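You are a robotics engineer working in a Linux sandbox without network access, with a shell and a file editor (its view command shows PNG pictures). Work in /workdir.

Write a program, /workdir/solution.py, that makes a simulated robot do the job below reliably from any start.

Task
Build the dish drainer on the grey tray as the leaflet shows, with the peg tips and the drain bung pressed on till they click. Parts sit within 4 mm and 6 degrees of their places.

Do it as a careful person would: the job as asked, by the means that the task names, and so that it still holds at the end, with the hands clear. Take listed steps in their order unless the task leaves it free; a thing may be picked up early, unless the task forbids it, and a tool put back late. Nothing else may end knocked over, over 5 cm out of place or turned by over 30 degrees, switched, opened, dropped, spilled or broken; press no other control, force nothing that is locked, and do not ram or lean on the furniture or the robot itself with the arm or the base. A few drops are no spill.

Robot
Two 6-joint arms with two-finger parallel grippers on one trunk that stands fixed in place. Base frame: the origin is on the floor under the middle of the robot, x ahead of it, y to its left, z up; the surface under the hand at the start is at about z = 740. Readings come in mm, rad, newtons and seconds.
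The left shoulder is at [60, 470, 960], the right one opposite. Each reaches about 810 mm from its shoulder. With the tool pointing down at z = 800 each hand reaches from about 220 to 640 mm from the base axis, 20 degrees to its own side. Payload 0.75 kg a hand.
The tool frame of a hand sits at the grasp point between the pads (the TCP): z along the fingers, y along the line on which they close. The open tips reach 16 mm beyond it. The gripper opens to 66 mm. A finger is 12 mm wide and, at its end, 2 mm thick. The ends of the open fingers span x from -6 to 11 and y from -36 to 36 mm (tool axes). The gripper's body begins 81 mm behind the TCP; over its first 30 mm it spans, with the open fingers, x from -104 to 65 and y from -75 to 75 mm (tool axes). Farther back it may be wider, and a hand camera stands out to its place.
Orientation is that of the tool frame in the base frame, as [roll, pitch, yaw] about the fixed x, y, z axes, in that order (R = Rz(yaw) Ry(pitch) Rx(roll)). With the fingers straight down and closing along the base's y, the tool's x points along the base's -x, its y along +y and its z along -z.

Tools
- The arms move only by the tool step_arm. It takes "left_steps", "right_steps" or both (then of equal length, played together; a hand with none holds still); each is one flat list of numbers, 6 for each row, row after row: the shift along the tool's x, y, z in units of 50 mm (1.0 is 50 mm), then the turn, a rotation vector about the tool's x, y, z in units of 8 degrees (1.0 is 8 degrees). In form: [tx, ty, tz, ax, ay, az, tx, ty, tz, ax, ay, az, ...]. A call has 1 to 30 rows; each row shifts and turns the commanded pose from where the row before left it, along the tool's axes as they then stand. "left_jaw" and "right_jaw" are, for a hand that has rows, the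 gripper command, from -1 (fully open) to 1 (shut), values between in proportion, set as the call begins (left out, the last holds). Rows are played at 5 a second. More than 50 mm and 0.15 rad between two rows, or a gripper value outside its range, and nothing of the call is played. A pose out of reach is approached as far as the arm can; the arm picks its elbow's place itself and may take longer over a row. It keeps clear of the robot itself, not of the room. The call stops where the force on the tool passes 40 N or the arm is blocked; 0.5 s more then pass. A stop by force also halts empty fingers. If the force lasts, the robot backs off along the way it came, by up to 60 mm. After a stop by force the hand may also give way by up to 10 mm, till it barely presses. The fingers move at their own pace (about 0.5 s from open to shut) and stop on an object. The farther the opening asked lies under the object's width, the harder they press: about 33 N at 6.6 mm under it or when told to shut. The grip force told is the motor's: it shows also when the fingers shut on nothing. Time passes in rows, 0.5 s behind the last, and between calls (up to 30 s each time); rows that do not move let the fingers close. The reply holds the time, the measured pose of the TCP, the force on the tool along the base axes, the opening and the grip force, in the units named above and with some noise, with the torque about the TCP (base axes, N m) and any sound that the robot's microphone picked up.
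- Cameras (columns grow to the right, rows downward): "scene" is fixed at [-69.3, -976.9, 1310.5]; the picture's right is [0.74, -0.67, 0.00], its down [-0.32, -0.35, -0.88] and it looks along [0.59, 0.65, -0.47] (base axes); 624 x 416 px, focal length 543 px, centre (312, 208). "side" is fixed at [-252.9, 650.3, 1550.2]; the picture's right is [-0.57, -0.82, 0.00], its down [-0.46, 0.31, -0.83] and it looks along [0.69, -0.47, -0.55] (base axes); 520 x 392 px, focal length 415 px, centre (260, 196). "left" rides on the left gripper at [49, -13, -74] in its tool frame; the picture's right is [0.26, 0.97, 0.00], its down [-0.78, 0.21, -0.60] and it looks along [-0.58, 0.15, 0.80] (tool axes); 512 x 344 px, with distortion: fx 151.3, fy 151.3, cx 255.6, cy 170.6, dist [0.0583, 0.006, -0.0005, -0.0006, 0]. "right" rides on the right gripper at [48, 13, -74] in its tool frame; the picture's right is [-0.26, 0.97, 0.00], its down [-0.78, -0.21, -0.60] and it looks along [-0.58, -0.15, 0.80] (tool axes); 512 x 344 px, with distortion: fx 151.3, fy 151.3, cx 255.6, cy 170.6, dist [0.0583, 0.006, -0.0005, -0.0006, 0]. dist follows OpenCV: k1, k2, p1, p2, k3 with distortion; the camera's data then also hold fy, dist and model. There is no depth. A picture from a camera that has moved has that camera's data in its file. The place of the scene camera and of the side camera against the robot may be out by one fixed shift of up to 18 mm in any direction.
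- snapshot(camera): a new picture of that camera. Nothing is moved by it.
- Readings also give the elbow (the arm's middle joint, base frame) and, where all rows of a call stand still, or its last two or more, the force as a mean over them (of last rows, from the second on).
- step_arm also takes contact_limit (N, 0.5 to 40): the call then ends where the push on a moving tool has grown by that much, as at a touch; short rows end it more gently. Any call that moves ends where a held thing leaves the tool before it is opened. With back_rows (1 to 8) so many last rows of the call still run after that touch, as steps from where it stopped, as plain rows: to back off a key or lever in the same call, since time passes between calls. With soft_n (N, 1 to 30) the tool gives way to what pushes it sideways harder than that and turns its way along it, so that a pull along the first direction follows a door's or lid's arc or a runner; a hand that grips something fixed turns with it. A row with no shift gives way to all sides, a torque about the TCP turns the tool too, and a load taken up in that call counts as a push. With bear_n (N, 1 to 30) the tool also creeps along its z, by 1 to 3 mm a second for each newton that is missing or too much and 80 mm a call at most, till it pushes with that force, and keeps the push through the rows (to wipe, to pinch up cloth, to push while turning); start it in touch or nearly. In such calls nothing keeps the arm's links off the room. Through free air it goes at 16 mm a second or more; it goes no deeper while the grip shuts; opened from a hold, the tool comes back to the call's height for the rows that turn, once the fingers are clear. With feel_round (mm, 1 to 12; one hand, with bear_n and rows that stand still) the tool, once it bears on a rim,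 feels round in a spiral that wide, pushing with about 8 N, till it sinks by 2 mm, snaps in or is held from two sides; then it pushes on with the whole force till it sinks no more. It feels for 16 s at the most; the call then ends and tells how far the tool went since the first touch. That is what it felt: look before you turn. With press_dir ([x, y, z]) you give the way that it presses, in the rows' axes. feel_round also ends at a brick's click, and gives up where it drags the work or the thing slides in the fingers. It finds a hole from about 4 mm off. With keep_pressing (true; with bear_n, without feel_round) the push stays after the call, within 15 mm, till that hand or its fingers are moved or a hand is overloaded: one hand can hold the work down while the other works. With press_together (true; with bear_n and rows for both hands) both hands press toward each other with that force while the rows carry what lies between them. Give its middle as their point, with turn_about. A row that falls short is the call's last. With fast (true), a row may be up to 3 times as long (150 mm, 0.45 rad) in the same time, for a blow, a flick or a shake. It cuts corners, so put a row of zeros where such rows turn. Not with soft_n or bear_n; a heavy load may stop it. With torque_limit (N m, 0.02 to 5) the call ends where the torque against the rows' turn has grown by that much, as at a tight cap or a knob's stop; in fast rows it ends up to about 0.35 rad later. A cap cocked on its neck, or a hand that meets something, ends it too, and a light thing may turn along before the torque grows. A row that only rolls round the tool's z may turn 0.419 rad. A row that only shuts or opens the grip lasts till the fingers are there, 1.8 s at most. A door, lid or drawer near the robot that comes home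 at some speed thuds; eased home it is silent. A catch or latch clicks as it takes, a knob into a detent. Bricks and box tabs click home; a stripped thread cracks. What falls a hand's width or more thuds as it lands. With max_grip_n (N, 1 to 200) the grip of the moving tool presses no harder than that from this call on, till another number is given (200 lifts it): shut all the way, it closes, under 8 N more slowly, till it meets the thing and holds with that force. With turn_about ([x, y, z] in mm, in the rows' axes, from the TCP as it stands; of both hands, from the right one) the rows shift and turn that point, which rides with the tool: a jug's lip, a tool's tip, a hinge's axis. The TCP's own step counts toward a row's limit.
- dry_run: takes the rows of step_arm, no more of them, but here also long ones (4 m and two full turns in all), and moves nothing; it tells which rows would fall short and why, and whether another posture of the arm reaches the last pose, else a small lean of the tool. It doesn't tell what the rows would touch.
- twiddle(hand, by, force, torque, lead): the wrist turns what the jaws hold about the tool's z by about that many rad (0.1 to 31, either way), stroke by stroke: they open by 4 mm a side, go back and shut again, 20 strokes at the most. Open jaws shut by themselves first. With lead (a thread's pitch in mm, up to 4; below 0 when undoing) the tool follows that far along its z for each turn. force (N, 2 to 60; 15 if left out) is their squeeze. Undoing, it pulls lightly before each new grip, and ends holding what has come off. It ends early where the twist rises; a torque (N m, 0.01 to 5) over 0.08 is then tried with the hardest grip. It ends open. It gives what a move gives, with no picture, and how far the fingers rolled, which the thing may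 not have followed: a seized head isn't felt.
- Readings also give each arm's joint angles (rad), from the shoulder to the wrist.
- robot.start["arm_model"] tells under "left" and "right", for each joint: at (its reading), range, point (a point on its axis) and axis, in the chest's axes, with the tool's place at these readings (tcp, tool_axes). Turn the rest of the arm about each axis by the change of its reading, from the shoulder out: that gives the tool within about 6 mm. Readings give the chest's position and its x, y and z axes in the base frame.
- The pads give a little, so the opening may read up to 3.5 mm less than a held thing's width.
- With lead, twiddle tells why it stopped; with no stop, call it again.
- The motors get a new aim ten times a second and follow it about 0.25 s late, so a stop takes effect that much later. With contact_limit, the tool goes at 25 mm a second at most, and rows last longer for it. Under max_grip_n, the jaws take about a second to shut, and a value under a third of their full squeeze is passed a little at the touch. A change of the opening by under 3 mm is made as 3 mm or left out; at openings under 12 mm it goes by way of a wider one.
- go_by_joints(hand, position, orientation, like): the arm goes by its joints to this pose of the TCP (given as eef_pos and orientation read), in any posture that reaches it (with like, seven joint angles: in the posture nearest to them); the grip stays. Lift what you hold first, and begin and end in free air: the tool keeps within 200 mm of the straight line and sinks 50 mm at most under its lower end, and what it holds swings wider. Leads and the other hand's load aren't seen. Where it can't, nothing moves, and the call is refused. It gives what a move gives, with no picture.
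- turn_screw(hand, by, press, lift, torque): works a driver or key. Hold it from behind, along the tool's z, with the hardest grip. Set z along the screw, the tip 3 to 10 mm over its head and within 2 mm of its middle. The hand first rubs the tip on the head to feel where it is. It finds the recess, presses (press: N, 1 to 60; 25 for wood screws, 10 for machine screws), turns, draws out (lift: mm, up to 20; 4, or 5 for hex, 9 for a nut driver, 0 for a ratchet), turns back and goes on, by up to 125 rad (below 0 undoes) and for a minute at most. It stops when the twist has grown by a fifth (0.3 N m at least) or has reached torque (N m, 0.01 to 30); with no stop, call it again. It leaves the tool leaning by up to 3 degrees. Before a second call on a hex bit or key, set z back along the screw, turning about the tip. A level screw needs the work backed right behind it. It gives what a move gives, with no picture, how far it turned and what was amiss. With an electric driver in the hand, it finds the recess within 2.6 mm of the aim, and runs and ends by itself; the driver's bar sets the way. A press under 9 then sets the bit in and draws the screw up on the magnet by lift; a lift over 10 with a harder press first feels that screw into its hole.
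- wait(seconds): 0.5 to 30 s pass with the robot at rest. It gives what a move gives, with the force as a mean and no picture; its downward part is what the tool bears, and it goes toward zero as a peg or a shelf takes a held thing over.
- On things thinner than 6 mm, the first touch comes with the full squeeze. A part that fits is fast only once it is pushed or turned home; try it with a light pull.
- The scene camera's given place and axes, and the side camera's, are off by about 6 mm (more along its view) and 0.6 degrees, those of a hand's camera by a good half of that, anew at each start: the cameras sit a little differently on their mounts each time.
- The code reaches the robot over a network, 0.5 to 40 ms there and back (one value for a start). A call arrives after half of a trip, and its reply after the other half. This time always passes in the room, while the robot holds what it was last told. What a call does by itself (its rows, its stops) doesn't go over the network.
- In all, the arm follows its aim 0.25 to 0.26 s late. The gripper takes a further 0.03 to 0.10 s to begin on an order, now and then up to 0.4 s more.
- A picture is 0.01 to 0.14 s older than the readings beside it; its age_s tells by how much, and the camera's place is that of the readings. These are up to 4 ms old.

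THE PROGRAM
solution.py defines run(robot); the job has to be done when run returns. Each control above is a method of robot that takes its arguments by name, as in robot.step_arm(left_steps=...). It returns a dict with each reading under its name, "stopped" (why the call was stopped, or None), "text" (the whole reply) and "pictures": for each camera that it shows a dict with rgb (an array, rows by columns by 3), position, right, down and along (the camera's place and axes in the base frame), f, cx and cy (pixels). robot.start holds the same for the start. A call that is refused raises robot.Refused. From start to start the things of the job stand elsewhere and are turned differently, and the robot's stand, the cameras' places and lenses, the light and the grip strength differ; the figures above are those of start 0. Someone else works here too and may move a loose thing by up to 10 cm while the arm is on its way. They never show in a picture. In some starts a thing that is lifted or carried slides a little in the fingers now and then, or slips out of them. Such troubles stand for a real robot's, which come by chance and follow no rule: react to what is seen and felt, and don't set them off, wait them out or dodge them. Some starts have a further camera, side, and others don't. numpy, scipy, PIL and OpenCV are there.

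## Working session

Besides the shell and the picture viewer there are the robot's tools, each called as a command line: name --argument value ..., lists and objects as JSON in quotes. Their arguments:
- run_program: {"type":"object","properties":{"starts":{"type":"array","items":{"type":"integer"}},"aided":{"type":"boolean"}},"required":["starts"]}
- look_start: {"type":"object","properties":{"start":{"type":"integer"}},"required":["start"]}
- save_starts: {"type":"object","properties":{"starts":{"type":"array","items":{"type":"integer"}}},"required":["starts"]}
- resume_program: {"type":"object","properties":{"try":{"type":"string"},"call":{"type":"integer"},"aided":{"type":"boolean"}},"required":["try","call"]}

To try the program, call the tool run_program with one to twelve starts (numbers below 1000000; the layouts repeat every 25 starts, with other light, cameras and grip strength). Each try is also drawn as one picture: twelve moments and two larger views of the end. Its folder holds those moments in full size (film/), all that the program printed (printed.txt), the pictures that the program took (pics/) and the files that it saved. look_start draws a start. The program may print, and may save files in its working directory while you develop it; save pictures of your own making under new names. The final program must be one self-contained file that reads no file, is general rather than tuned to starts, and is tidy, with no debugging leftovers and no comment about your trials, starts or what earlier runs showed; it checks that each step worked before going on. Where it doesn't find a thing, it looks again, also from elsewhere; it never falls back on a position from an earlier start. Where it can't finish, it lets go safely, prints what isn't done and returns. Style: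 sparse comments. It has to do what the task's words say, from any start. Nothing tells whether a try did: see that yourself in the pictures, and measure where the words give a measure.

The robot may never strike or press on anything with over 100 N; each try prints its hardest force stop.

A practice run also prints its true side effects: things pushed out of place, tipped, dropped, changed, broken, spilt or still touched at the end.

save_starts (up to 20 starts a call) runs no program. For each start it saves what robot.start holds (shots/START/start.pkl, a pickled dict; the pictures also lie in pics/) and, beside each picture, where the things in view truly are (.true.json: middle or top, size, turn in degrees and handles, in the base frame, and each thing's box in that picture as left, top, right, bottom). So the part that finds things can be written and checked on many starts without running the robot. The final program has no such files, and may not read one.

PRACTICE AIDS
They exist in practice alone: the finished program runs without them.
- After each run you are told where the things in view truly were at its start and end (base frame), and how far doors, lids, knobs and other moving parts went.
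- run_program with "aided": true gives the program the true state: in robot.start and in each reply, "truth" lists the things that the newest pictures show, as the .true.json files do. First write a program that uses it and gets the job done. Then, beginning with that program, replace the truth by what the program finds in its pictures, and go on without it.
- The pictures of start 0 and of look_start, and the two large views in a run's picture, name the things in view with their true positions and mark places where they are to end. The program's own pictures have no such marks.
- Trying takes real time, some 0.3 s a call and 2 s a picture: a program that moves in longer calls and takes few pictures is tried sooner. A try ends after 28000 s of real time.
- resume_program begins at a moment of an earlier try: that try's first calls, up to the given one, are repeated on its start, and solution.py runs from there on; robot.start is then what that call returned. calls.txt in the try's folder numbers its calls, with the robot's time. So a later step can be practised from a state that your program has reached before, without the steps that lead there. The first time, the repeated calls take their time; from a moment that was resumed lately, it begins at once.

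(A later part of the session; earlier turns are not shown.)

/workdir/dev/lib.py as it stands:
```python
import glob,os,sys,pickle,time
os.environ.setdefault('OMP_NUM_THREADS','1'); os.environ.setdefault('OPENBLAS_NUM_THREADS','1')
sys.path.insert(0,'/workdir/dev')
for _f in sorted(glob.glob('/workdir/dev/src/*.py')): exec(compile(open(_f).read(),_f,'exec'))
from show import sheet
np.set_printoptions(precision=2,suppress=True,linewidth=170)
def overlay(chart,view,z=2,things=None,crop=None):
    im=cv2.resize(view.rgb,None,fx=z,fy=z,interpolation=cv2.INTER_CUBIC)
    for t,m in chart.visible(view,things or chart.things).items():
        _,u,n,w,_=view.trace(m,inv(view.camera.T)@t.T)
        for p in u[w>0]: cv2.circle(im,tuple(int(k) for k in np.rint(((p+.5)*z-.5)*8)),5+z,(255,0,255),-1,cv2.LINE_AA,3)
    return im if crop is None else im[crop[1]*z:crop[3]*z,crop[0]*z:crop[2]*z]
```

```bash
cd /workdir && sed -n 420,480p dev/src/k_job.py; cat dev/src/f_arm.py; cat dev/src/j_moves.py
```

```text
                results[part].append(copy.copy(part))

        point = middle(self.tray) + EZ * 60
        bearing = np.arctan2(*(point - self.right.links.shoulder)[1::-1]) / DEG
        self.tour(self.right, [hand_pose(point, bearing + turn, 22, bearing + turn) @ pose((-28, 0, -150)) for turn in (-40, 0, 40)], look)
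        self.trace('inspected', [round(quality(shots), 2) for shots in results.values()])
        for step in self.steps:
            shots = results[step.part]
            if step.part not in self.clicked and quality(shots) < 0.45 and sum(shot.shown for shot in shots) > 25:
                self.recheck(step, step.part)

    def build(self):
        """Does the steps in their order, each till it is done or has failed too often."""
        self.missing, self.clicked, self.failures, self.steps = set(), set(), collections.Counter(), []
        self.survey()
        self.recover()
        self.steps, inspected, shaken = self.list_steps(), False, False
        self.sockets += [(step.kind, self.tray, step.seat) for step in self.steps if step.kind in PROPPED]
        self.trace('surveyed')
        for _ in range(TRIES * len(self.steps)):
            try:
                for arm in self.arms if shaken else ():
                    arm.setbacks += 1
                    self.back_off(arm)
                shaken = False
                self.recover()
                pending = self.review()
                if pending and pending[0].tries < TRIES:
                    self.whim, inspected = min(pending[0].tries, 3), False
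                    if not pending[0].tries:
                        self.worn.clear()
                    pending[0].tries += 1
                    if self.tray.lost:
                        self.missing.discard(self.tray)
                    else:
                        self.attempt(pending[0])
                elif pending or inspected:
                    break
                else:
                    self.inspect()
                    inspected = True
            except (Setback, self.robot.Refused) as setback:
                self.trace('setback', str(setback))
                shaken = True

    def finish(self):
        """Frees the hands and takes them away."""
        for arm in self.arms:
            for action in (self.back_off, self.unload, self.unload, self.park, self.back_off, self.park):
                if arm.held or action != self.unload:
                    with contextlib.suppress(Setback, self.robot.Refused):
                        action(arm)


def run(robot):
    builder = Builder(robot)
    builder.build()
    builder.finish()
    pending = builder.review()
    print('Not done: ' + ', '.join(step.kind for step in pending) if pending else 'The drainer is built.')
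OFFSETS = np.array([15, 10, 10, 45, 25, 50]) * 1e-3
WANDER = 1.2e-3
SAG = np.array([0, 2.72, 1.45, 12, 10, 0]) * 1e-3
FRICTION, LOAD_FRICTION = np.array([2.7, 6.8, 8.8, 3.4, 5, 2.8]) * 1e-3, np.array([0, 1.58, 0, 0, 0, 0]) * 1e-3
GIVE = np.array([6, 4, 3.3, 23, 9, 60]) * 1e-3
OPEN = 66.0


def camera_pose(picture):
    return from_axes(picture['position'], picture['right'], picture['down'], picture['along'])


def eased(length, step):
    """Shares of a way for rows that start and end gently."""
    count = int(length / step) + 1 + (length > 0.5 * step) + (length > 2 * step)
    speed = np.minimum(np.minimum(np.arange(count), np.arange(count)[::-1]) + 1, 3)
    return np.cumsum(speed) / speed.sum()


class Arm:
    """An arm as a frame of the map, which holds what has to be added to the joint readings."""

    def __init__(self, world, hand):
        start = world.robot.start
        self.world, self.hand, self.links = world, hand, Links(start, hand)
        self.states, self.errors = world.allot(12), np.zeros(12)
        world.reset(self.states, np.r_[OFFSETS, [WANDER] * 6])
        self.aim = self.reading = self.links.angles(start, hand)
        self.home = pose((300, self.links.shoulder[1], 1060), EY * np.pi)
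        self.held, self.grip, self.misses, self.setbacks = None, None, 0, 0
        self.turning, self.trim = np.zeros(6), np.zeros(6)
        picture = world.picture(hand)
        self.mount = inv(read_pose(start, hand)) @ camera_pose(picture)
        self.camera = Frame(world, self, self.mount, [3.5] * 3 + [0.008] * 3)
        self.lens = View(picture, self.camera)
        self.fingers = [Thing(world, kind, self, pose(), [0.1, 0.2, 0.1] + [0.001] * 3) for kind in ('finger+', 'finger-')]
        self.fingers[0].margin = self.fingers[1].margin = 1.5
        self.width = 0
        world.owners += [self, self.camera]
        self.read(start)

    @property
    def bias(self):
        return self.errors[:6] + self.errors[6:]

    def correct(self, change):
        self.errors = self.errors + change
        self.q = self.reading + self.bias
        self.T = self.links.tool(self.q)
        self.joint_twists = None

    def twists(self):
        if self.joint_twists is None:
            self.joint_twists = np.tile(self.links.twists(self.q), 2)
        result = np.zeros((6, len(self.world.cov)))
        result[:, self.states] = self.joint_twists
        return result

    def turn_to(self, reading):
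        """Takes new joint readings; the part of the errors that goes with the posture fades."""
        kept, cov, states = np.exp(-norm(reading - self.reading) / 0.6), self.world.cov, self.states[6:]
        cov[states, :] *= kept
        cov[:, states] *= kept
        cov[states, states] += WANDER ** 2 * (1 - kept ** 2)
        self.reading = reading
        self.correct(np.r_[np.zeros(6), self.errors[6:] * (kept - 1)])

    def read(self, reply):
        self.turn_to(self.links.angles(reply, self.hand))
        for finger, side in zip(self.fingers, (1, -1)):
            finger.local = pose(EY * side * (reply[self.hand + '_width'] - self.width) / 2) @ finger.local
        self.width = reply[self.hand + '_width']
        self.force = np.array(reply.get(self.hand + '_mean force', reply[self.hand + '_ft_force']))

    def snapshot(self):
        picture = self.world.picture(self.hand)
        self.turn_to(self.links.refine(self.reading, camera_pose(picture) @ inv(self.mount)))
        view = View(picture, self.camera)
        view.reading, view.fingers, view.blockers = self.reading, self.fingers, self.world.other(self).parts(2.5)
        return view

    def parts(self, margin=0):
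        return hand_parts(self.width, self.T, margin) + [placed('forearm', self.links.chain(self.q)[2], margin)]

    def aim_for(self, q, turning):
        """The joint command that brings the arm to q against its sag and its friction."""
        load = self.links.weight_torques(q)
        return q - self.bias - SAG * load + (FRICTION + LOAD_FRICTION * np.abs(load)) * np.tanh(turning / 7e-4)

    def push_for(self, force, at):
        """What to add to the joint command for the arm to press with that force at that point."""
        return GIVE * (self.links.twists(self.q).T @ np.r_[force, np.cross(at, force)]) * 1e-3

    def jump(self, aim):
        """Sets the joint command outright, for short moves that have to be exact."""
        T = self.links.tool(aim)
        try:
            reply = self.world.call('go_by_joints', hand=self.hand, position=T[:3, 3].tolist(),
                                    orientation=Rotation.from_matrix(T[:3, :3]).as_euler('xyz').tolist(),
                                    like=np.insert(aim * self.links.signs, 2, 0).tolist())
        except self.world.robot.Refused:
            return self.play(np.linspace(self.aim, aim, 4)[[1, 2, 3, 3]])
        self.aim = aim
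        return reply

    def anchor(self, T=None):
        """Makes the command known again, and lets the arm rest where it is, or at a pose close to that."""
        self.jump(self.aim_for(self.q if T is None else self.links.solve(T), np.zeros(6)))

    def settle(self, T, back):
        """Comes to a pose from a little way back, so that every joint ends turning one known way, and learns the miss."""
        q = self.links.solve(T)
        ahead = q - self.links.solve(pose(back) @ T)
        self.turning = np.where(ahead < 0, -1.0, 1.0)
        self.jump(self.aim_for(q - self.turning * np.maximum(np.abs(ahead), 0.003), -self.turning))
        self.advance(T)
        self.trim = np.clip(self.trim + q - self.q, -0.015, 0.015)

    def advance(self, T, extra=0):
        """Goes on the way it settled."""
        return self.jump(self.aim_for(self.links.solve(T), self.turning) + self.trim + extra)

    def bear_along(self, poses, forces, at):
        """Goes on from a touch through the poses, pressing at a point with a force for each."""
        aims, path = [], self.links.solve(np.array(poses))
        for last, q, force in zip(path, path[1:], forces):
            self.turning = np.where(np.abs(q - last) > 1e-3, np.sign(q - last), self.turning)
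            aims.append(self.aim_for(q, self.turning) + self.trim + self.push_for(force, at))
        return self.play(np.array(aims))

    def play(self, aims, opening=None, **options):
        """Sends joint commands as rows; a stop ends it."""
        if opening is not None:
            options[self.hand + '_jaw'] = float(np.clip(1 - 2 * opening / OPEN, -1, 1))
        aims = np.vstack([np.linspace(a, b, int(self.span(a, b) / 42) + 2)[1:] for a, b in zip([self.aim, *aims], aims)])
        for first in range(0, len(aims), 30):
            poses = self.links.tool(np.vstack([self.aim, aims[first:first + 30]]))
            steps = inv(poses[:-1]) @ poses[1:]
            rows = np.hstack([steps[:, :3, 3] / 50, rotvec(steps) / (8 * DEG)]).round(6)
            reply = self.world.call('step_arm', **{self.hand + '_steps': rows.ravel().tolist()}, **options)
            self.aim = aims[first:first + 30][-1]
            if reply['stopped']:
                break
        return reply

    def follow(self, path, opening=None, rest=1, **options):
        """Goes through true joint angles, one row each."""
        aims, last, turning, self.trim = [], self.q, np.zeros(6), np.zeros(6)
        for q in path:
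            turning = q - last if (q != last).any() else turning
            aims.append(self.aim_for(q, turning))
            last = q
        return self.play(np.array(aims + aims[-1:] * rest), opening, **options)

    def nearest(self, T):
        """Joint angles for the pose, or for one near it that is within easy reach."""
        way = T[:3, 3] - T[:3, 2] * self.links.palm - self.links.shoulder
        q = self.links.solve(pose(-unit(way) * max(norm(way) - 585, 0)) @ T)
        return np.clip(q, self.links.low + 0.11, self.links.high - 0.11)

    def span(self, start, end):
        """How far the tool goes between two postures; a turn counts as its arc at 300 mm."""
        poses = self.links.tool(np.linspace(start, end, 13))
        steps = inv(poses[:-1]) @ poses[1:]
        return 12 * max(norm(steps[:, :3, 3]).max(), 300 * norm(rotvec(steps)).max())

    def swing(self, start, end, step=34):
        """Joint angles on the straight way between two postures."""
        return list(start + (end - start) * eased(max(self.span(start, end), 150 * np.abs(end - start).max()), step)[:, None])

    def line(self, start, end, step=20):
        """Joint angles on the straight way between two tool poses."""
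        shift, turn = offset(start, end)
        shares = eased(max(norm(shift), 300 * norm(turn)), step)
        return list(self.links.solve(np.array([blend(start, end, share) for share in shares])))
SWEEPS = {'right': [((-176, -280, 240), 0, 0, 0), ((-86, -250, 210), 15, 15, 0), ((-86, -110, 230), 70, 25, 60),
                    ((-245, -200, 190), 30, 0, 0), ((-255, -400, 190), 0, 0, 0), ((-136, -380, 160), -80, 10, -60),
                    ((-250, -600, 190), -20, 0, 0), ((-46, -560, 190), 20, 15, 0), ((20, -700, 190), 0, 20, -10),
                    ((-190, -680, 160), 0, 15, -90)],
          'left': [((-176, 80, 250), 0, 0, 0), ((-96, 80, 230), -30, 25, -30), ((-226, 0, 210), -70, 10, -70),
                   ((-255, -60, 200), -10, 0, 0), ((-156, 170, 210), 50, 20, -20), ((-250, 130, 180), 0, 0, 0)]}
SQUEEZE = {'tip': 6, 'bung': 7, 'cup': 9}
SLIDE = [3, 0.3, 3, 0.02, 0.12, 0.02]
CREEP = np.array([0.1, 0.05, 0.1, 0.003, 0.015, 0.003])
TWIST, SWING = [0.3, 0.1, 0.3, 0.028, 0.035, 0.018], [5, 0.5, 5, 0.2, 0.3, 0.2]
NUDGE = [3, 3, 0.3, 0.002, 0.002, 0.025]


class Setback(Exception):
    """A step did not work and is to be tried afresh."""


class Mover(Planner):
    """Single moves, looks and searches."""

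    def checked(self, arm, reply):
        """Notices a lost load and a stopped move."""
        thing = arm.held
        if thing and arm.width < 0.4 * arm.grip.width:
            self.let_go(arm)
            thing.lost = True
            raise Setback(f'the {thing.kind} slipped out')
        if reply['stopped']:
            raise Setback('a move was stopped')

    def travel(self, arm, T, opening=None):
        for care in (1, 0.4, 0.1):
            path = self.route(arm, arm.links.solve(T), max(arm.width, opening or 0), care)
            if path:
                return self.checked(arm, arm.follow(path, opening))
        if T is arm.home or norm(arm.T[:3, 3] - arm.home[:3, 3]) < 60:
            raise Setback('no clear way')
        self.travel(arm, arm.home)
        self.travel(arm, T, opening)

    def glide(self, arm, T, step=12):
        self.checked(arm, arm.follow(arm.line(arm.T, T, step)))

    def jaws(self, arm, opening, force=200):
        return arm.play(arm.aim[None], opening, max_grip_n=force)

    def park(self, arm):
        if norm(arm.T[:3, 3] - arm.home[:3, 3]) > 60:
            self.travel(arm, arm.home, None if arm.held else OPEN)

    def make_room(self, arm, point):
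        """Parks the other arm if it is near the point."""
        other = self.other(arm)
        if np.sign(other.links.shoulder[1]) * (other.T[1, 3] - point[1]) < 330:
            self.park(other)

    def take_up(self, arm, thing, grip):
        """Enters in the map that the shut fingers hold the thing."""
        ideal, pinch = inv(grip.T), EZ * grip.depth
        local = inv(arm.T) @ thing.T @ nearest_turn(thing, arm.T @ ideal).T
        slide = pinch - carry(ideal @ inv(local), pinch)
        thing.attach(arm, pose(slide * [1, 0, 1]) @ ideal, [1, 0.6, 1, 0.03, 0.04, 0.03], pinch)
        arm.held, arm.grip, arm.misses, arm.setbacks = thing, grip, 0, 0
        self.handled.add(thing.kind)

    def let_go(self, arm):
        """Enters in the map that the held thing is loose again."""
        thing, arm.held = arm.held, None
        local, thing.shape = inv(self.mat.T) @ thing.T, SHAPES[thing.kind]
        thing.attach(self.mat, local, [1.5, 1.5, 1.5, 0.02, 0.02, 0.02], local[:3, 3])

    def refit(self, view, thing, sigma, tries=1):
        """Fits a thing that may have shifted, with all on it: where it was, or farther off if that matches clearly better."""
        things, before = self.family([thing]), self.save()
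        self.fit(view, things)
        plain, fitted, results = quality(things), self.save(), [(t.match, t.shown) for t in things]
        if plain > 0.9 and thing.parent not in self.arms:
            return
        self.restore(before)
        thing.loosen(sigma)
        if not self.register(view, things, 1.15, max(plain + 0.07, 0.66), tries + (plain < 0.8)):
            self.restore(fitted if plain > 0.55 else before)
            for t, result in zip(things, results):
                t.match, t.shown = result

    def amiss(self, thing, least, showing=0):
        """If enough of a thing and all on it should have shown in the last picture, and did not match."""
        things = self.family([thing])
        return sum(t.shown for t in things) >= showing and quality(things) < least

    def look(self, arm, *unsure):
        """Corrects the map by a new picture. Loose things that no longer match are sought nearby, or else noted as lost."""
        view = arm.snapshot()
        self.tray.loosen([0.15, 0.15, 0, 0, 0, 0.0007])
        for thing in self.things:
            thing.match = thing.shown = 0
            if thing.parent in self.arms and thing.kind in SQUEEZE:
                thing.shape = squeezed(thing.kind, min(thing.parent.width / thing.parent.grip.width + 0.07, 1))
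        known = [self.mat] + self.known(self.family(unsure))
        before = self.save()
        self.fit(view, known)
        odd = [t for t in known if t.parent is self.mat and self.amiss(t, 0.58, 14 + t.shape.size / 8)
               and norm(middle(t) - view.camera.T[:3, 3]) < 250 + t.shape.size / 2]
        if odd:
            self.restore(before)
            self.fit(view, [t for t in known if t not in self.family(odd)])
        for thing in odd + list(unsure):
            self.refit(view, thing, SLIDE if thing.parent in self.arms else NUDGE)
            if thing.parent in self.arms and thing.kind not in SNAPPING and self.amiss(thing, 0.55, 20):
                self.refit(view, thing, SWING, 4)
        for thing in odd:
            thing.lost = self.amiss(thing, 0.35 if thing is self.holder else 0.5)
        return view

    def visit(self, arm, T):
        """Goes to a pose for a look; tells if it could."""
        if strain(arm, T) < NEVER and self.scene(arm).gap(loaded(arm, OPEN), T) > 15:
            try:
                self.travel(arm, T, None if arm.held else OPEN)
                return True
            except Setback:
                self.back_off(arm)
        return False

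    def call_viewer(self, arm):
        """Brings the other hand up to watch the arm's load, since one camera cannot tell well how far off a thing is."""
        T = self.side_view(arm)
        return self.other(arm) if T is not None and self.visit(self.other(arm), T) else None

    def tour(self, arm, poses, look):
        """Goes to those poses that it can, and returns what look gives at each."""
        views = []
        for T in poses:
            T = arm.links.tool(arm.nearest(T))
            with contextlib.suppress(Setback):
                self.make_room(arm, T[:3, 3])
                if self.visit(arm, T):
                    views.append(look())
        return views

    def sweep(self, arm, scatter, look):
        """Pictures of the arm's side of the mat."""
        jitter = scatter * self.random.normal(size=(len(SWEEPS[arm.hand]), 3))
        return self.tour(arm, [hand_pose(carry(self.mat.T, np.add(place, (20 * x, 40 * y, 0))), yaw + 40 * turn, lean, toward)
                               for (place, yaw, lean, toward), (x, y, turn) in zip(SWEEPS[arm.hand], jitter)], look)

    def views_of(self, point, distance, count, *unsure):
        """Frozen views of a point from different sides, taken by the arm that is best placed."""
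        arm = min(self.arms, key=lambda arm: norm(point - arm.links.shoulder) + 120 * bool(arm.held))
        bearing = np.arctan2(*(point - arm.links.shoulder)[1::-1]) / DEG
        poses, scene, body = [], self.scene(), loaded(arm, OPEN)
        for turn in self.random.uniform(-15, 15) + np.array([0, -55, 55, -25, 25, -90, 90]):
            for lean, far in itertools.product((8, 25, 42), (0, 50, 100)):
                T = hand_pose(point, bearing + turn, lean, bearing + turn / 2) @ pose((-28, 0, -distance - far))
                if len(poses) < count and strain(arm, T) < 8 and scene.gap(body, T) > 20 and T[2, 3] > 800:
                    poses.append(T)
                    break
        return self.tour(arm, poses, lambda: self.freeze(self.look(arm, *unsure)))

    def confirm(self, thing, views):
        """Takes close pictures of where a lost thing seems to be, and tells if it is there."""
        point, thing.lost = middle(thing), True
        close = self.views_of(point, 45 + 0.45 * thing.shape.size, 2)
        views += close
        reach = 25 + 0.7 * thing.shape.size
        mosaic = Mosaic(close, point - reach, point + reach, cell_for(thing))
        thing.lost = not close or self.find(thing, mosaic, 1.05 if thing.kind in SNAPPING else 0.85) < 0.66
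        return not thing.lost

    def search_in(self, thing, views, low, high, mosaic=None):
        """Seeks a lost thing in the views; what is small or not plain is checked from close by."""
        for _ in range(3):
            fitness = self.find(thing, mosaic or Mosaic(views, low, high, cell_for(thing)))
            thing.lost, mosaic = fitness < 0.85 or thing.kind in SNAPPING, None
            if not thing.lost or fitness < 0.3 or self.confirm(thing, views):
                break
        return not thing.lost

    def locate(self, thing):
        """Finds a lost thing: near where it was, or else anywhere."""
        point, reach = np.r_[middle(thing)[:2], MAT_Z + 55 * (thing.kind in PROPPED)], 130 + 0.6 * thing.shape.size
        views = self.views_of(point, 130 + 0.2 * thing.shape.size, 3)
        if views and self.search_in(thing, views, point - reach, point + reach):
            return True
        for arm in self.arms:
            views += self.sweep(arm, 1, lambda: self.freeze(self.look(arm)))
        return self.search_in(thing, views, self.mat.T[:2, 3] + SEARCH_LOW, self.mat.T[:2, 3] + SEARCH_HIGH)

    def back_off(self, arm):
        """Gets a hand out of touch after a mishap."""
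        arm.anchor()
        if self.scene(arm).gap(loaded(arm, arm.width), arm.T) < 12:
            goal = raised(arm.T, 35) if arm.held else arm.T @ BACK
            arm.follow(arm.line(arm.T, arm.links.tool(arm.nearest(goal)), 10))
            arm.anchor()

    def survey(self):
        """Learns the errors of both arms and finds all parts."""
        self.find_bench()
        pictures = {}
        for arm in self.arms:
            arm.anchor()
        for arm in self.arms:
            pictures[arm] = self.sweep(arm, 0, arm.snapshot)
            self.find_mount(arm, pictures[arm])
            self.calibrate(arm, pictures[arm], [self.mat, self.holder])

        def views(things):
            return [view for arm in self.arms for view in self.calibrate(arm, pictures[arm], things)]

        low, high = self.mat.T[:2, 3] + SEARCH_LOW, self.mat.T[:2, 3] + SEARCH_HIGH
        frozen = views([self.mat, self.holder])
        self.tray = self.unseen('tray')
        if self.search_in(self.tray, frozen, low, high) or self.locate(self.tray):
            self.tray.loosen([2, 2, 0, 0, 0, 0.01])
            frozen = views(self.family([self.mat]))
        self.tray_place, mosaic = self.tray.T, Mosaic(list(frozen), low, high)
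        for kind, count in LOOSE.items():
            for _ in range(count):
                self.search_in(self.unseen(kind), frozen, low, high, mosaic)

    def unseen(self, kind):
        thing = Thing(self, kind, self.mat, pose((-120, -350, 0)), np.ones(6))
        thing.lost = True
        return thing


def cell_for(thing):
    return 4 if thing.kind in ('tray', 'holder') else 2.5
```

```bash
cd /workdir && cat dev/src/h_world.py; cat dev/src/g_solid.py; cat dev/n.sh; cat dev/exp/e3.py dev/exp/log.py
```

```text
DOWN = pose(turn=EY * np.pi)
HOOP_SLOTS = [pose((0, y, 4)) for y in range(-85, 86, 34)]
PEG_SLOTS = [pose((-126, y, 4)) for y in (-65, 0, 65)]
LOOSE = {'cup': 1, 'strainer': 1, 'peg rail': 1, 'hoop rail': 2, 'tip': 3, 'bung': 1}
SEARCH_LOW, SEARCH_HIGH = np.array([-360, -860]), np.array([190, 230])


def hand_pose(place, yaw=0, lean=0, toward=0):
    """The tool pointing down, turned by yaw and then leaning its tip toward a bearing; in degrees."""
    axis = np.array([np.sin(toward * DEG), -np.cos(toward * DEG), 0])
    return pose(place, axis * lean * DEG) @ pose(turn=EZ * yaw * DEG) @ DOWN


def middle(thing):
    return carry(thing.T, thing.shape.middle)


def spine(kind):
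    """Points well inside a thing."""
    if kind == 'hoop':
        return np.array([(0, 0, D.hoop_z)] + [(x, 0, z) for x in (-D.hoop_w, D.hoop_w) for z in (28, 45, 62)])
    return SHAPES[kind].middle + np.linspace(-70, 70, 5)[:, None] * EX * ('rail' in kind)


def clearance(others, kind, T):
    """How far the inside of a thing at that pose is from the others; a hoop's wire may cross something at one point."""
    return np.sort(others.distance(carry(T, spine(kind))))[int(kind == 'hoop')]


def held_up(others, kind, T, slack=0):
    """If a slender thing touches something else with more than its foot."""
    probes = SHAPES[kind].probes[SHAPES[kind].probes[:, 2] > 17]
    return (others.distance(carry(T, probes[:, :3])) - probes[:, 3] - probes[:, 2] / 14).min() < slack


def inside(T, points, low, high):
    """How far inside a rectangle of a level frame the points lie."""
    local = (points[..., :2] - T[:2, 3]) @ T[:2, :2]
    return np.minimum(local - low, high - local).min(-1)


class World(Chart):
    """The map of the robot, the bench and the parts."""

    def __init__(self, robot):
        super().__init__()
        self.robot, self.arms, self.sockets, self.handled, self.clicks = robot, [], [], set(), 0
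        self.left, self.right = self.arms = [Arm(self, hand) for hand in ('left', 'right')]
        self.mat = self.holder = self.tray = self.tray_place = None

    def picture(self, camera):
        return self.robot.snapshot(camera=camera)['pictures'][camera]

    def call(self, tool, **arguments):
        reply = getattr(self.robot, tool)(**arguments)
        self.clicks += 'snap' in reply['text']
        for arm in self.arms:
            arm.read(reply)
        return reply

    def other(self, arm):
        return self.left if arm is self.right else self.right

    def parts(self, kind):
        return [thing for thing in self.things if thing.kind == kind]

    def family(self, things):
        """The things and all that rests on them."""
        carried = [t for t in self.things if t.parent in things and t not in things and not t.lost]
        return self.family(list(things) + carried) if carried else list(things)

    def known(self, without=()):
        """The loose things whose places are known."""
        found = self.family([self.mat] + [arm.held for arm in self.arms if arm.held])
        return [t for t in found[1:] if t not in without]

    def on_mat(self, points):
        return inside(self.mat.T, points, (D.mat_x0, D.mat_y0), (D.mat_x1, D.mat_y1))

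    def over_tray(self, points):
        return inside(self.tray.T, points, (-D.rim_x, -D.rim_y), (D.rim_x, D.rim_y)) > 0

    def find_bench(self):
        picture = self.picture('scene')
        view = View(picture, SimpleNamespace(T=camera_pose(picture)))
        T = Mosaic([view], (100, -950), (850, 550), 5).seek('bench', *RESTS['bench'][0], MAT_Z, 1)[0][1]
        self.mat = Thing(self, 'mat', None, T, [15, 15, 1, 0.0005, 0.0005, 0.015])
        self.holder = Thing(self, 'holder', self.mat, pose(), [0.7, 0.7, 0.1, 0.0005, 0.0005, 0.003])
        for kind, slots in (('hoop', HOOP_SLOTS), ('peg', PEG_SLOTS)):
            for T in slots:
                Thing(self, kind, self.holder, T, [0.5, 0.5, 0.2, 0.01, 0.01, 0.005])
                self.sockets.append((kind, self.holder, T))

    def freeze(self, view):
        """A view to seek things in: what the known things explain is left out."""
        shown = self.visible(view, [self.mat] + self.known())
        return view.frozen(self.mat, np.vstack([view.trace(marks, inv(view.camera.T) @ t.T)[1] for t, marks in shown.items()]))

    def calibrate(self, arm, views, things):
        """Learns an arm's errors from pictures it has taken, and returns those that agree with the map, frozen."""
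        now, agreed = arm.reading, []
        for view in views:
            arm.turn_to(view.reading)
            if self.register(view, things):
                agreed.append(view)
        frozen = []
        for view in agreed:
            arm.turn_to(view.reading)
            self.fit(view, things, spreads=(1.5, 1, 1), keep=False)
            frozen.append(self.freeze(view))
        arm.turn_to(now)
        return frozen

    def find_mount(self, arm, views):
        """Places the hand camera by the fingers, which stay sharp in the mean of its pictures."""
        view = copy.copy(views[0])
        view.rgb = sum(v.rgb / len(views) for v in views)
        return self.register(view, arm.fingers, good=1, least=0.55, tries=4)

    def best_views(self, thing, views, T, count):
        """The views that show most of a thing at that pose, and how much of it each would show."""
        shown = [2 * view.trace(thing.shape.marks[::2], inv(view.camera.T) @ T)[3].sum() for view in views]
        return {views[i]: shown[i] for i in np.argsort(shown)[::-1][:count] if shown[i] > 4}

    def judge(self, thing, views, T, tilt=0, parent=None):
        """Fits a thing near a guessed pose, and tells how well it matches."""
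        sigma = [2.5, 2.5, 0.3, 0.001, 0.001, 0.03] + np.array([7, 7, 22, 1, 1, 0.3]) * tilt
        back = inv((parent or self.mat).T)
        thing.attach(parent or self.mat, back @ T, sigma, carry(back @ T, thing.shape.middle))
        results, views = [], self.best_views(thing, views, T, 4)
        for view in views:
            moved = self.search(view, [thing], 700) if tilt and not results else None
            self.fit(view, [thing], moved, (3, 2, 1.5, 1))
            results.append(copy.copy(thing))
        dark = np.mean([view.darkness(thing) for view in views]) if thing.kind == 'bung' and views else 1
        return quality(results) * min(sum(result.shown for result in results) / (0.5 * sum(views.values()) + 1e-6), 1) * (0.4 + 0.6 * dark)

    def guesses(self, kind, mosaic, others, propped=False):
        """Poses in which the mosaic may show a thing of that kind, the likeliest first, with a doubt for each."""
        if (kind, propped) not in mosaic.guesses:
            mosaic.guesses[kind, propped] = [
                [(score, 0.08 * (number > 0 or propped) + 0.04 * (height > 0), self.top_outward(kind, T))
                 for score, T in mosaic.seek(kind, rest, span, self.mat.T[2, 3] + height, 10, allowed) if score > 0]
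                for number, (rest, span) in enumerate((PROPPED if propped else RESTS)[kind]) for height, allowed in self.floors(kind, mosaic.grid)]
        ranked = []
        for peaks in mosaic.guesses[kind, propped]:
            free = [peak for peak in peaks if clearance(others, kind, peak[2]) > 2 - 2 * propped
                    and (not propped or held_up(others, kind, peak[2], 4))]
            ranked += [(0.03 * rank + doubt * (1 + ('rail' in kind)) - score, doubt, T) for rank, (score, doubt, T) in enumerate(free)]
        return [entry[1:] for entry in sorted(ranked, key=lambda entry: entry[0])]

    def floors(self, kind, grid):
        """The heights at which things can lie, and where."""
        on_table = (inside(self.mat.T, grid, (-305, -1200), (600, 1200)) > 0) & (kind not in ('tray', 'holder'))
        floors = [(0, self.on_mat(grid) > -15), (TABLE_Z - MAT_Z, on_table & (self.on_mat(grid) < 25))]
        if kind in self.handled:
            on_tray = self.over_tray(grid)
            floors += [(5, on_tray), (22, inside(self.holder.T, grid, (D.ho_x0, -D.ho_y), (D.ho_x1, D.ho_y)) > 0), (27, on_tray)]
        return [(height, allowed) for height, allowed in floors if allowed.any()]

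    def top_outward(self, kind, T):
        """A rail on its side is taken to have rolled off the mat."""
        flipped = 'rail' in kind and np.diff(self.on_mat(carry(T, np.outer([-20, 40], EZ))))[0] > 1
        return T @ spin(EX * np.pi, SHAPES[kind].middle) if flipped and T[2, 2] < 0.5 else T

    def postures(self, thing, views, T):
        """Out of all the ways a round thing can lean, the likeliest at the place of pose T, with a doubt for each."""
        point, views = carry(T, thing.shape.middle), self.best_views(thing, views, T, 3)
        shifts = np.mgrid[-6:7, -6:7, :1].reshape(3, -1).T * (1.2 + thing.shape.size / 30)
        found = []
        for (height, _), (rest, doubt) in itertools.product(self.floors(thing.kind, point[None]), LEANS[thing.kind]) if views else ():
            T = pose((*point[:2], self.mat.T[2, 3] + height)) @ rest
            votes, shown = map(sum, zip(*(view.votes(thing.kind, T, shifts, 1.6) for view in views)))
            found.append((votes.max() / (shown + 3) - doubt / 2, doubt, pose(shifts[votes.argmax()]) @ T))
        chosen = []
        for _, doubt, T in sorted(found, key=lambda entry: -entry[0]):
            if len(chosen) < 7 and all(T[:3, 2] @ other[:3, 2] < 0.95 or norm(T[:3, 3] - other[:3, 3]) > 7 for _, other in chosen):
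                chosen.append((doubt, T))
        return chosen

    def find(self, thing, mosaic, enough=0.8):
        """Seeks a lost thing in all the ways it can lie, and leaves it where it matches best; returns how well."""
        known, results = self.known(self.family([thing])), []
        others = Solid(known + [placed('room', self.mat.T)] + [placed('rim', t.T) for t in known if t is self.tray])

        def weigh(doubt, T, tilt=0, parent=None):
            by_leaflet = thing.kind in SNAPPING and carry(inv(self.mat.T), T[:3, 3])[0] > 85
            score = self.judge(thing, mosaic.views, T, tilt, parent) - doubt - 0.2 * by_leaflet
            afloat = thing.kind in PROPPED and tilt > 0.1 and not held_up(others, thing.kind, thing.T)
            free = parent or clearance(others, thing.kind, thing.T) > 0 and not afloat
            results.append((score * bool(free), thing.T, self.save()))

        def best():
            return max(results, key=lambda result: result[0])

        weigh(0, thing.T, 0.01, None if thing.parent is self.mat else thing.parent)
        for T in [owner.T @ local for kind, owner, local in self.sockets if kind == thing.kind]:
            if clearance(others, thing.kind, T) > 0:
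                weigh(0.05, T, 0.03)
        for i, guess in enumerate(self.guesses(thing.kind, mosaic, others)[:10]):
            if i < 3 or best()[0] < 0.9:
                weigh(*guess)
        for guess in self.guesses(thing.kind, mosaic, others, True)[:40] if thing.kind in PROPPED and best()[0] < 0.9 else ():
            weigh(*guess, 0.12)
        places = []
        for _, T, _ in sorted(results, key=lambda result: -result[0]) if thing.kind not in ('tray', 'holder') else ():
            if len(places) < 3 and all(norm(carry(T, thing.shape.middle) - carry(other, thing.shape.middle)) > 15 for other in places):
                places.append(T)
                if best()[0] < 0.95:
                    weigh(0.04 + 0.06 * (thing.kind not in ROUND) + 0.06 * (T[2, 2] < 0.8), T, 0.2)
        for T in places:
            for doubt, leaning in self.postures(thing, mosaic.views, T) if thing.kind in ROUND and best()[0] < enough else ():
                weigh(doubt, leaning, 0.08)
            enough = min(enough, 0.8)
        self.restore(best()[2])
        thing.loosen([1, 1, 0, 0, 0, 0.01])
        return best()[0]
class Solid:
    """Some placed shapes as one body, for telling how far it is from others."""

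    def __init__(self, things):
        rods, planes, probes = [np.zeros((0, 7))], [], [np.zeros((0, 4))]
        for thing in things:
            T, shape = thing.T, thing.shape
            rods.append(np.c_[carry(T, shape.rods[:, :3]), carry(T, shape.rods[:, 3:6]), shape.rods[:, 6]])
            planes += [hull @ inv(T) for hull in shape.hulls]
            probes.append(np.c_[carry(T, shape.probes[:, :3]), shape.probes[:, 3]])
        rods, self.probes = np.vstack(rods), np.vstack(probes).astype(np.float32)
        self.centres, self.radii = ((rods[:, :3] + rods[:, 3:6]) / 2).astype(np.float32), rods[:, 6].astype(np.float32)
        self.halves, self.axes = norm(rods[:, :3] - self.centres).astype(np.float32), unit(rods[:, :3] - self.centres).astype(np.float32)
        self.planes = np.vstack(planes + [[0, 0, 0, 999]]).astype(np.float32)
        self.firsts = np.cumsum([0] + [len(hull) for hull in planes])

    def distance(self, points):
        points = points.astype(np.float32)
        result = np.maximum.reduceat(self.planes[:, :3] @ points.T + self.planes[:, 3:], self.firsts).min(0)
        if len(self.radii):
            along = points @ self.axes.T - dot(self.centres, self.axes)
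            square = dot(points, points)[:, None] - 2 * points @ self.centres.T + dot(self.centres, self.centres) - along ** 2
            result = np.minimum(result, np.maximum(np.sqrt(np.abs(square)) - self.radii, np.abs(along) - self.halves).min(1))
        return result

    def gap(self, other, T):
        """The distance to another solid that is carried by T."""
        theirs, ours = carry(T, other.probes[:, :3]), self.probes
        ours = ours[((ours[:, :3] > theirs.min(0) - 30) & (ours[:, :3] < theirs.max(0) + 30)).all(1)]
        return min((self.distance(theirs) - other.probes[:, 3]).min(),
                   (other.distance(carry(inv(T), ours[:, :3])) - ours[:, 3]).min(initial=99))
#!/bin/bash
python /workdir/dev/notes.py "$@" | sed 's/np.float64//g; s/\([0-9]\.[0-9][0-9]\)[0-9]*/\1/g; s/  */ /g' | cut -c1-${W:-130}
class Stop(Exception): pass
def run(robot):
    tap=Tap(robot); w=Builder(tap); t0=time.time(); S=[]
    def trace(*a):
        tap.note(*map(plain,a))
        if a[0]=='setback': S.append(a[1])
        if a[0] in('setback','plan') and (len(S)>=10 or tap.n>1500 or time.time()-t0>3500): raise Stop
    w.trace=trace
    try: w.build(); w.finish()
    except Stop: print('stopped early')
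    except Exception as e:
        import traceback; tap.note('error',traceback.format_exc()); print('ERR',repr(e))
    tap.note('end',state(w)); tap.dump(); print('done',sum(s.part is not None for s in w.steps),'setbacks',len(S),'calls',tap.n,'cpu',round(time.process_time()),'wall',round(time.time()-t0))
import pickle, time
cv2.setNumThreads(1)
class Tap:
    """Wraps the robot and records all."""
    def __init__(s,robot): s.r=robot; s.start=robot.start; s.log=[]; s.n=s.pics=0; s.Refused=robot.Refused
    def __getattr__(s,name):
        def f(**k):
            s.n+=1
            try: r=getattr(s.r,name)(**k)
            except s.Refused as e: s.log.append(('refused',s.n,name,k,str(e))); raise
            c=dict(r); c.pop('truth',None)
            if c.get('pictures'):
                c['pictures']={n:{**p,'rgb':s.pics} for n,p in c['pictures'].items()}; s.pics+=1
            s.log.append(('call',s.n,name,k,c)); return r
        return f
    def note(s,*a): s.log.append(('note',s.n)+a)
    def dump(s): pickle.dump((s.start,s.log),open('log.pkl','wb'))
def state(w):
    return dict(things=[(t.kind,t.T,t.match,t.shown) for t in w.things],lost=[t.lost for t in w.things],cpu=time.process_time(),arms={a.hand:dict(T=a.T,q=a.q,bias=a.bias,camera=a.camera.T,aim=a.aim,width=a.width,held=None if a.held is None else w.things.index(a.held)) for a in w.arms})
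def plain(x):
    if isinstance(x,Arm): return x.hand
    if isinstance(x,SimpleNamespace): return {k:plain(v) for k,v in vars(x).items()}
    return x
_look=Mover.look
def look(s,arm,*u):
    v=_look(s,arm,*u); s.robot.note('look',arm.hand,state(s),[s.things.index(t) for t in u]); return v
Mover.look=look
_find=World.find
def find(s,t,m,*a):
    q=_find(s,t,m,*a); s.robot.note('find',t.kind,s.things.index(t),q,t.T,len(m.views)); return q
World.find=find
Builder.trace=lambda s,*a: s.robot.note(*map(plain,a))
```

```bash
cd /workdir && cat dev/h20.py; python dev/h20.py bung runs/017_* 2>&1 | cut -c1-200 | head -70
```

```text
# caps: stop heights of the last try, push heights, outcome
import sys; sys.path.insert(0,'/workdir/dev')
from lib import *
kind=sys.argv[1]
for run in sys.argv[2:]:
    if not os.path.exists(run+'/log.pkl'): continue
    s,log=pickle.load(open(run+'/log.pkl','rb')); cur=None
    for l in log:
        if l[0]!='note': continue
        if l[2]=='look': st=l[4]
        if l[2]=='plan': cur=l[3]==kind and 'stop' not in l[4]; arm=l[4]['arm']; tries=[]; P=[]
        if not cur: continue
        if l[2]=='near': tries.append([l[3]]); A=st['arms'][arm]; Tt=st['things'][A['held']][1] if A['held'] is not None else None
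        if l[2]=='down' and tries: tries[-1].append(l[4])
        if l[2]=='push': P.append((l[4][2],'snap' in l[-1]))
        if l[2] in('released','setback'):
            if tries and Tt is not None:
                ray=unit(Tt[:3,3]-A['camera'][:3,3]); el=np.degrees(np.arcsin(-ray[2])); lean=np.degrees(np.arccos(-A['T'][2,2]))
                print(run[5:8],run[14:],l[1],arm[0],f'el{el:.0f} lean{lean:.0f}',[round(float(t[-1][2]),1) for t in tries if len(t)>1],'|',*[f"{z:.1f}{'*'*c}" for z,c in P],l[3][-9:] if l[2]=='setback' else '')
            cur=None
017 176 968 r el73 lean15 [9.3, 8.2, 8.7, 6.7] | 6.6 6.4 6.3 5.9 4.3 4.1 3.8 not click
017 176 1070 r el73 lean17 [9.3, 9.2, 6.3] | 6.1 6.0 5.2 5.0 4.8 4.3 4.0 not click
017 176 1172 r el65 lean6 [9.1, 10.8, 13.5, 9.5, 9.4, 8.3] | eld badly
017 176 1280 r el73 lean18 [8.7, 8.9, 9.4, 8.4, 8.5, 5.6] | 5.3 4.1 0.2* 
017 178 794 r el72 lean47 [4.3] | 3.7 2.7 2.2 -1.7* 
017 182 771 r el63 lean0 [6.4] | 5.5 4.7 3.6 0.7* 
017 183 838 r el63 lean1 [6.5] | 6.0 4.7 3.7 -0.3* 
017 185 776 r el76 lean15 [3.5] | 3.2 3.2 3.0 2.9 2.7 2.5 2.9 not click
017 185 828 r el62 lean2 [3.0] | 2.4 1.9 0.7 0.2 -2.9* 
017 186 921 r el75 lean12 [6.5] | 6.0 4.5 2.0 0.6* 
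017 188 975 r el80 lean21 [8.7, 8.8, 7.4, 7.4, 7.7, 7.1] | 5.6 3.7 3.0 -0.9* 
017 194 811 r el79 lean19 [7.1] | 6.7 6.6 6.4 6.3 6.2 5.8 5.6 not click
017 194 866 r el77 lean16 [5.1] | 4.4 3.3 2.4 -1.6* 
017 196 937 r el62 lean3 [9.0, 8.2, 4.9] | 4.1 2.9 0.0 -1.6* 
017 198 810 r el68 lean4 [8.2, 4.3] | 3.7 2.1 -2.3* 
017 199 732 r el62 lean3 [4.8] | 4.2 3.8 3.0 0.3* 
```

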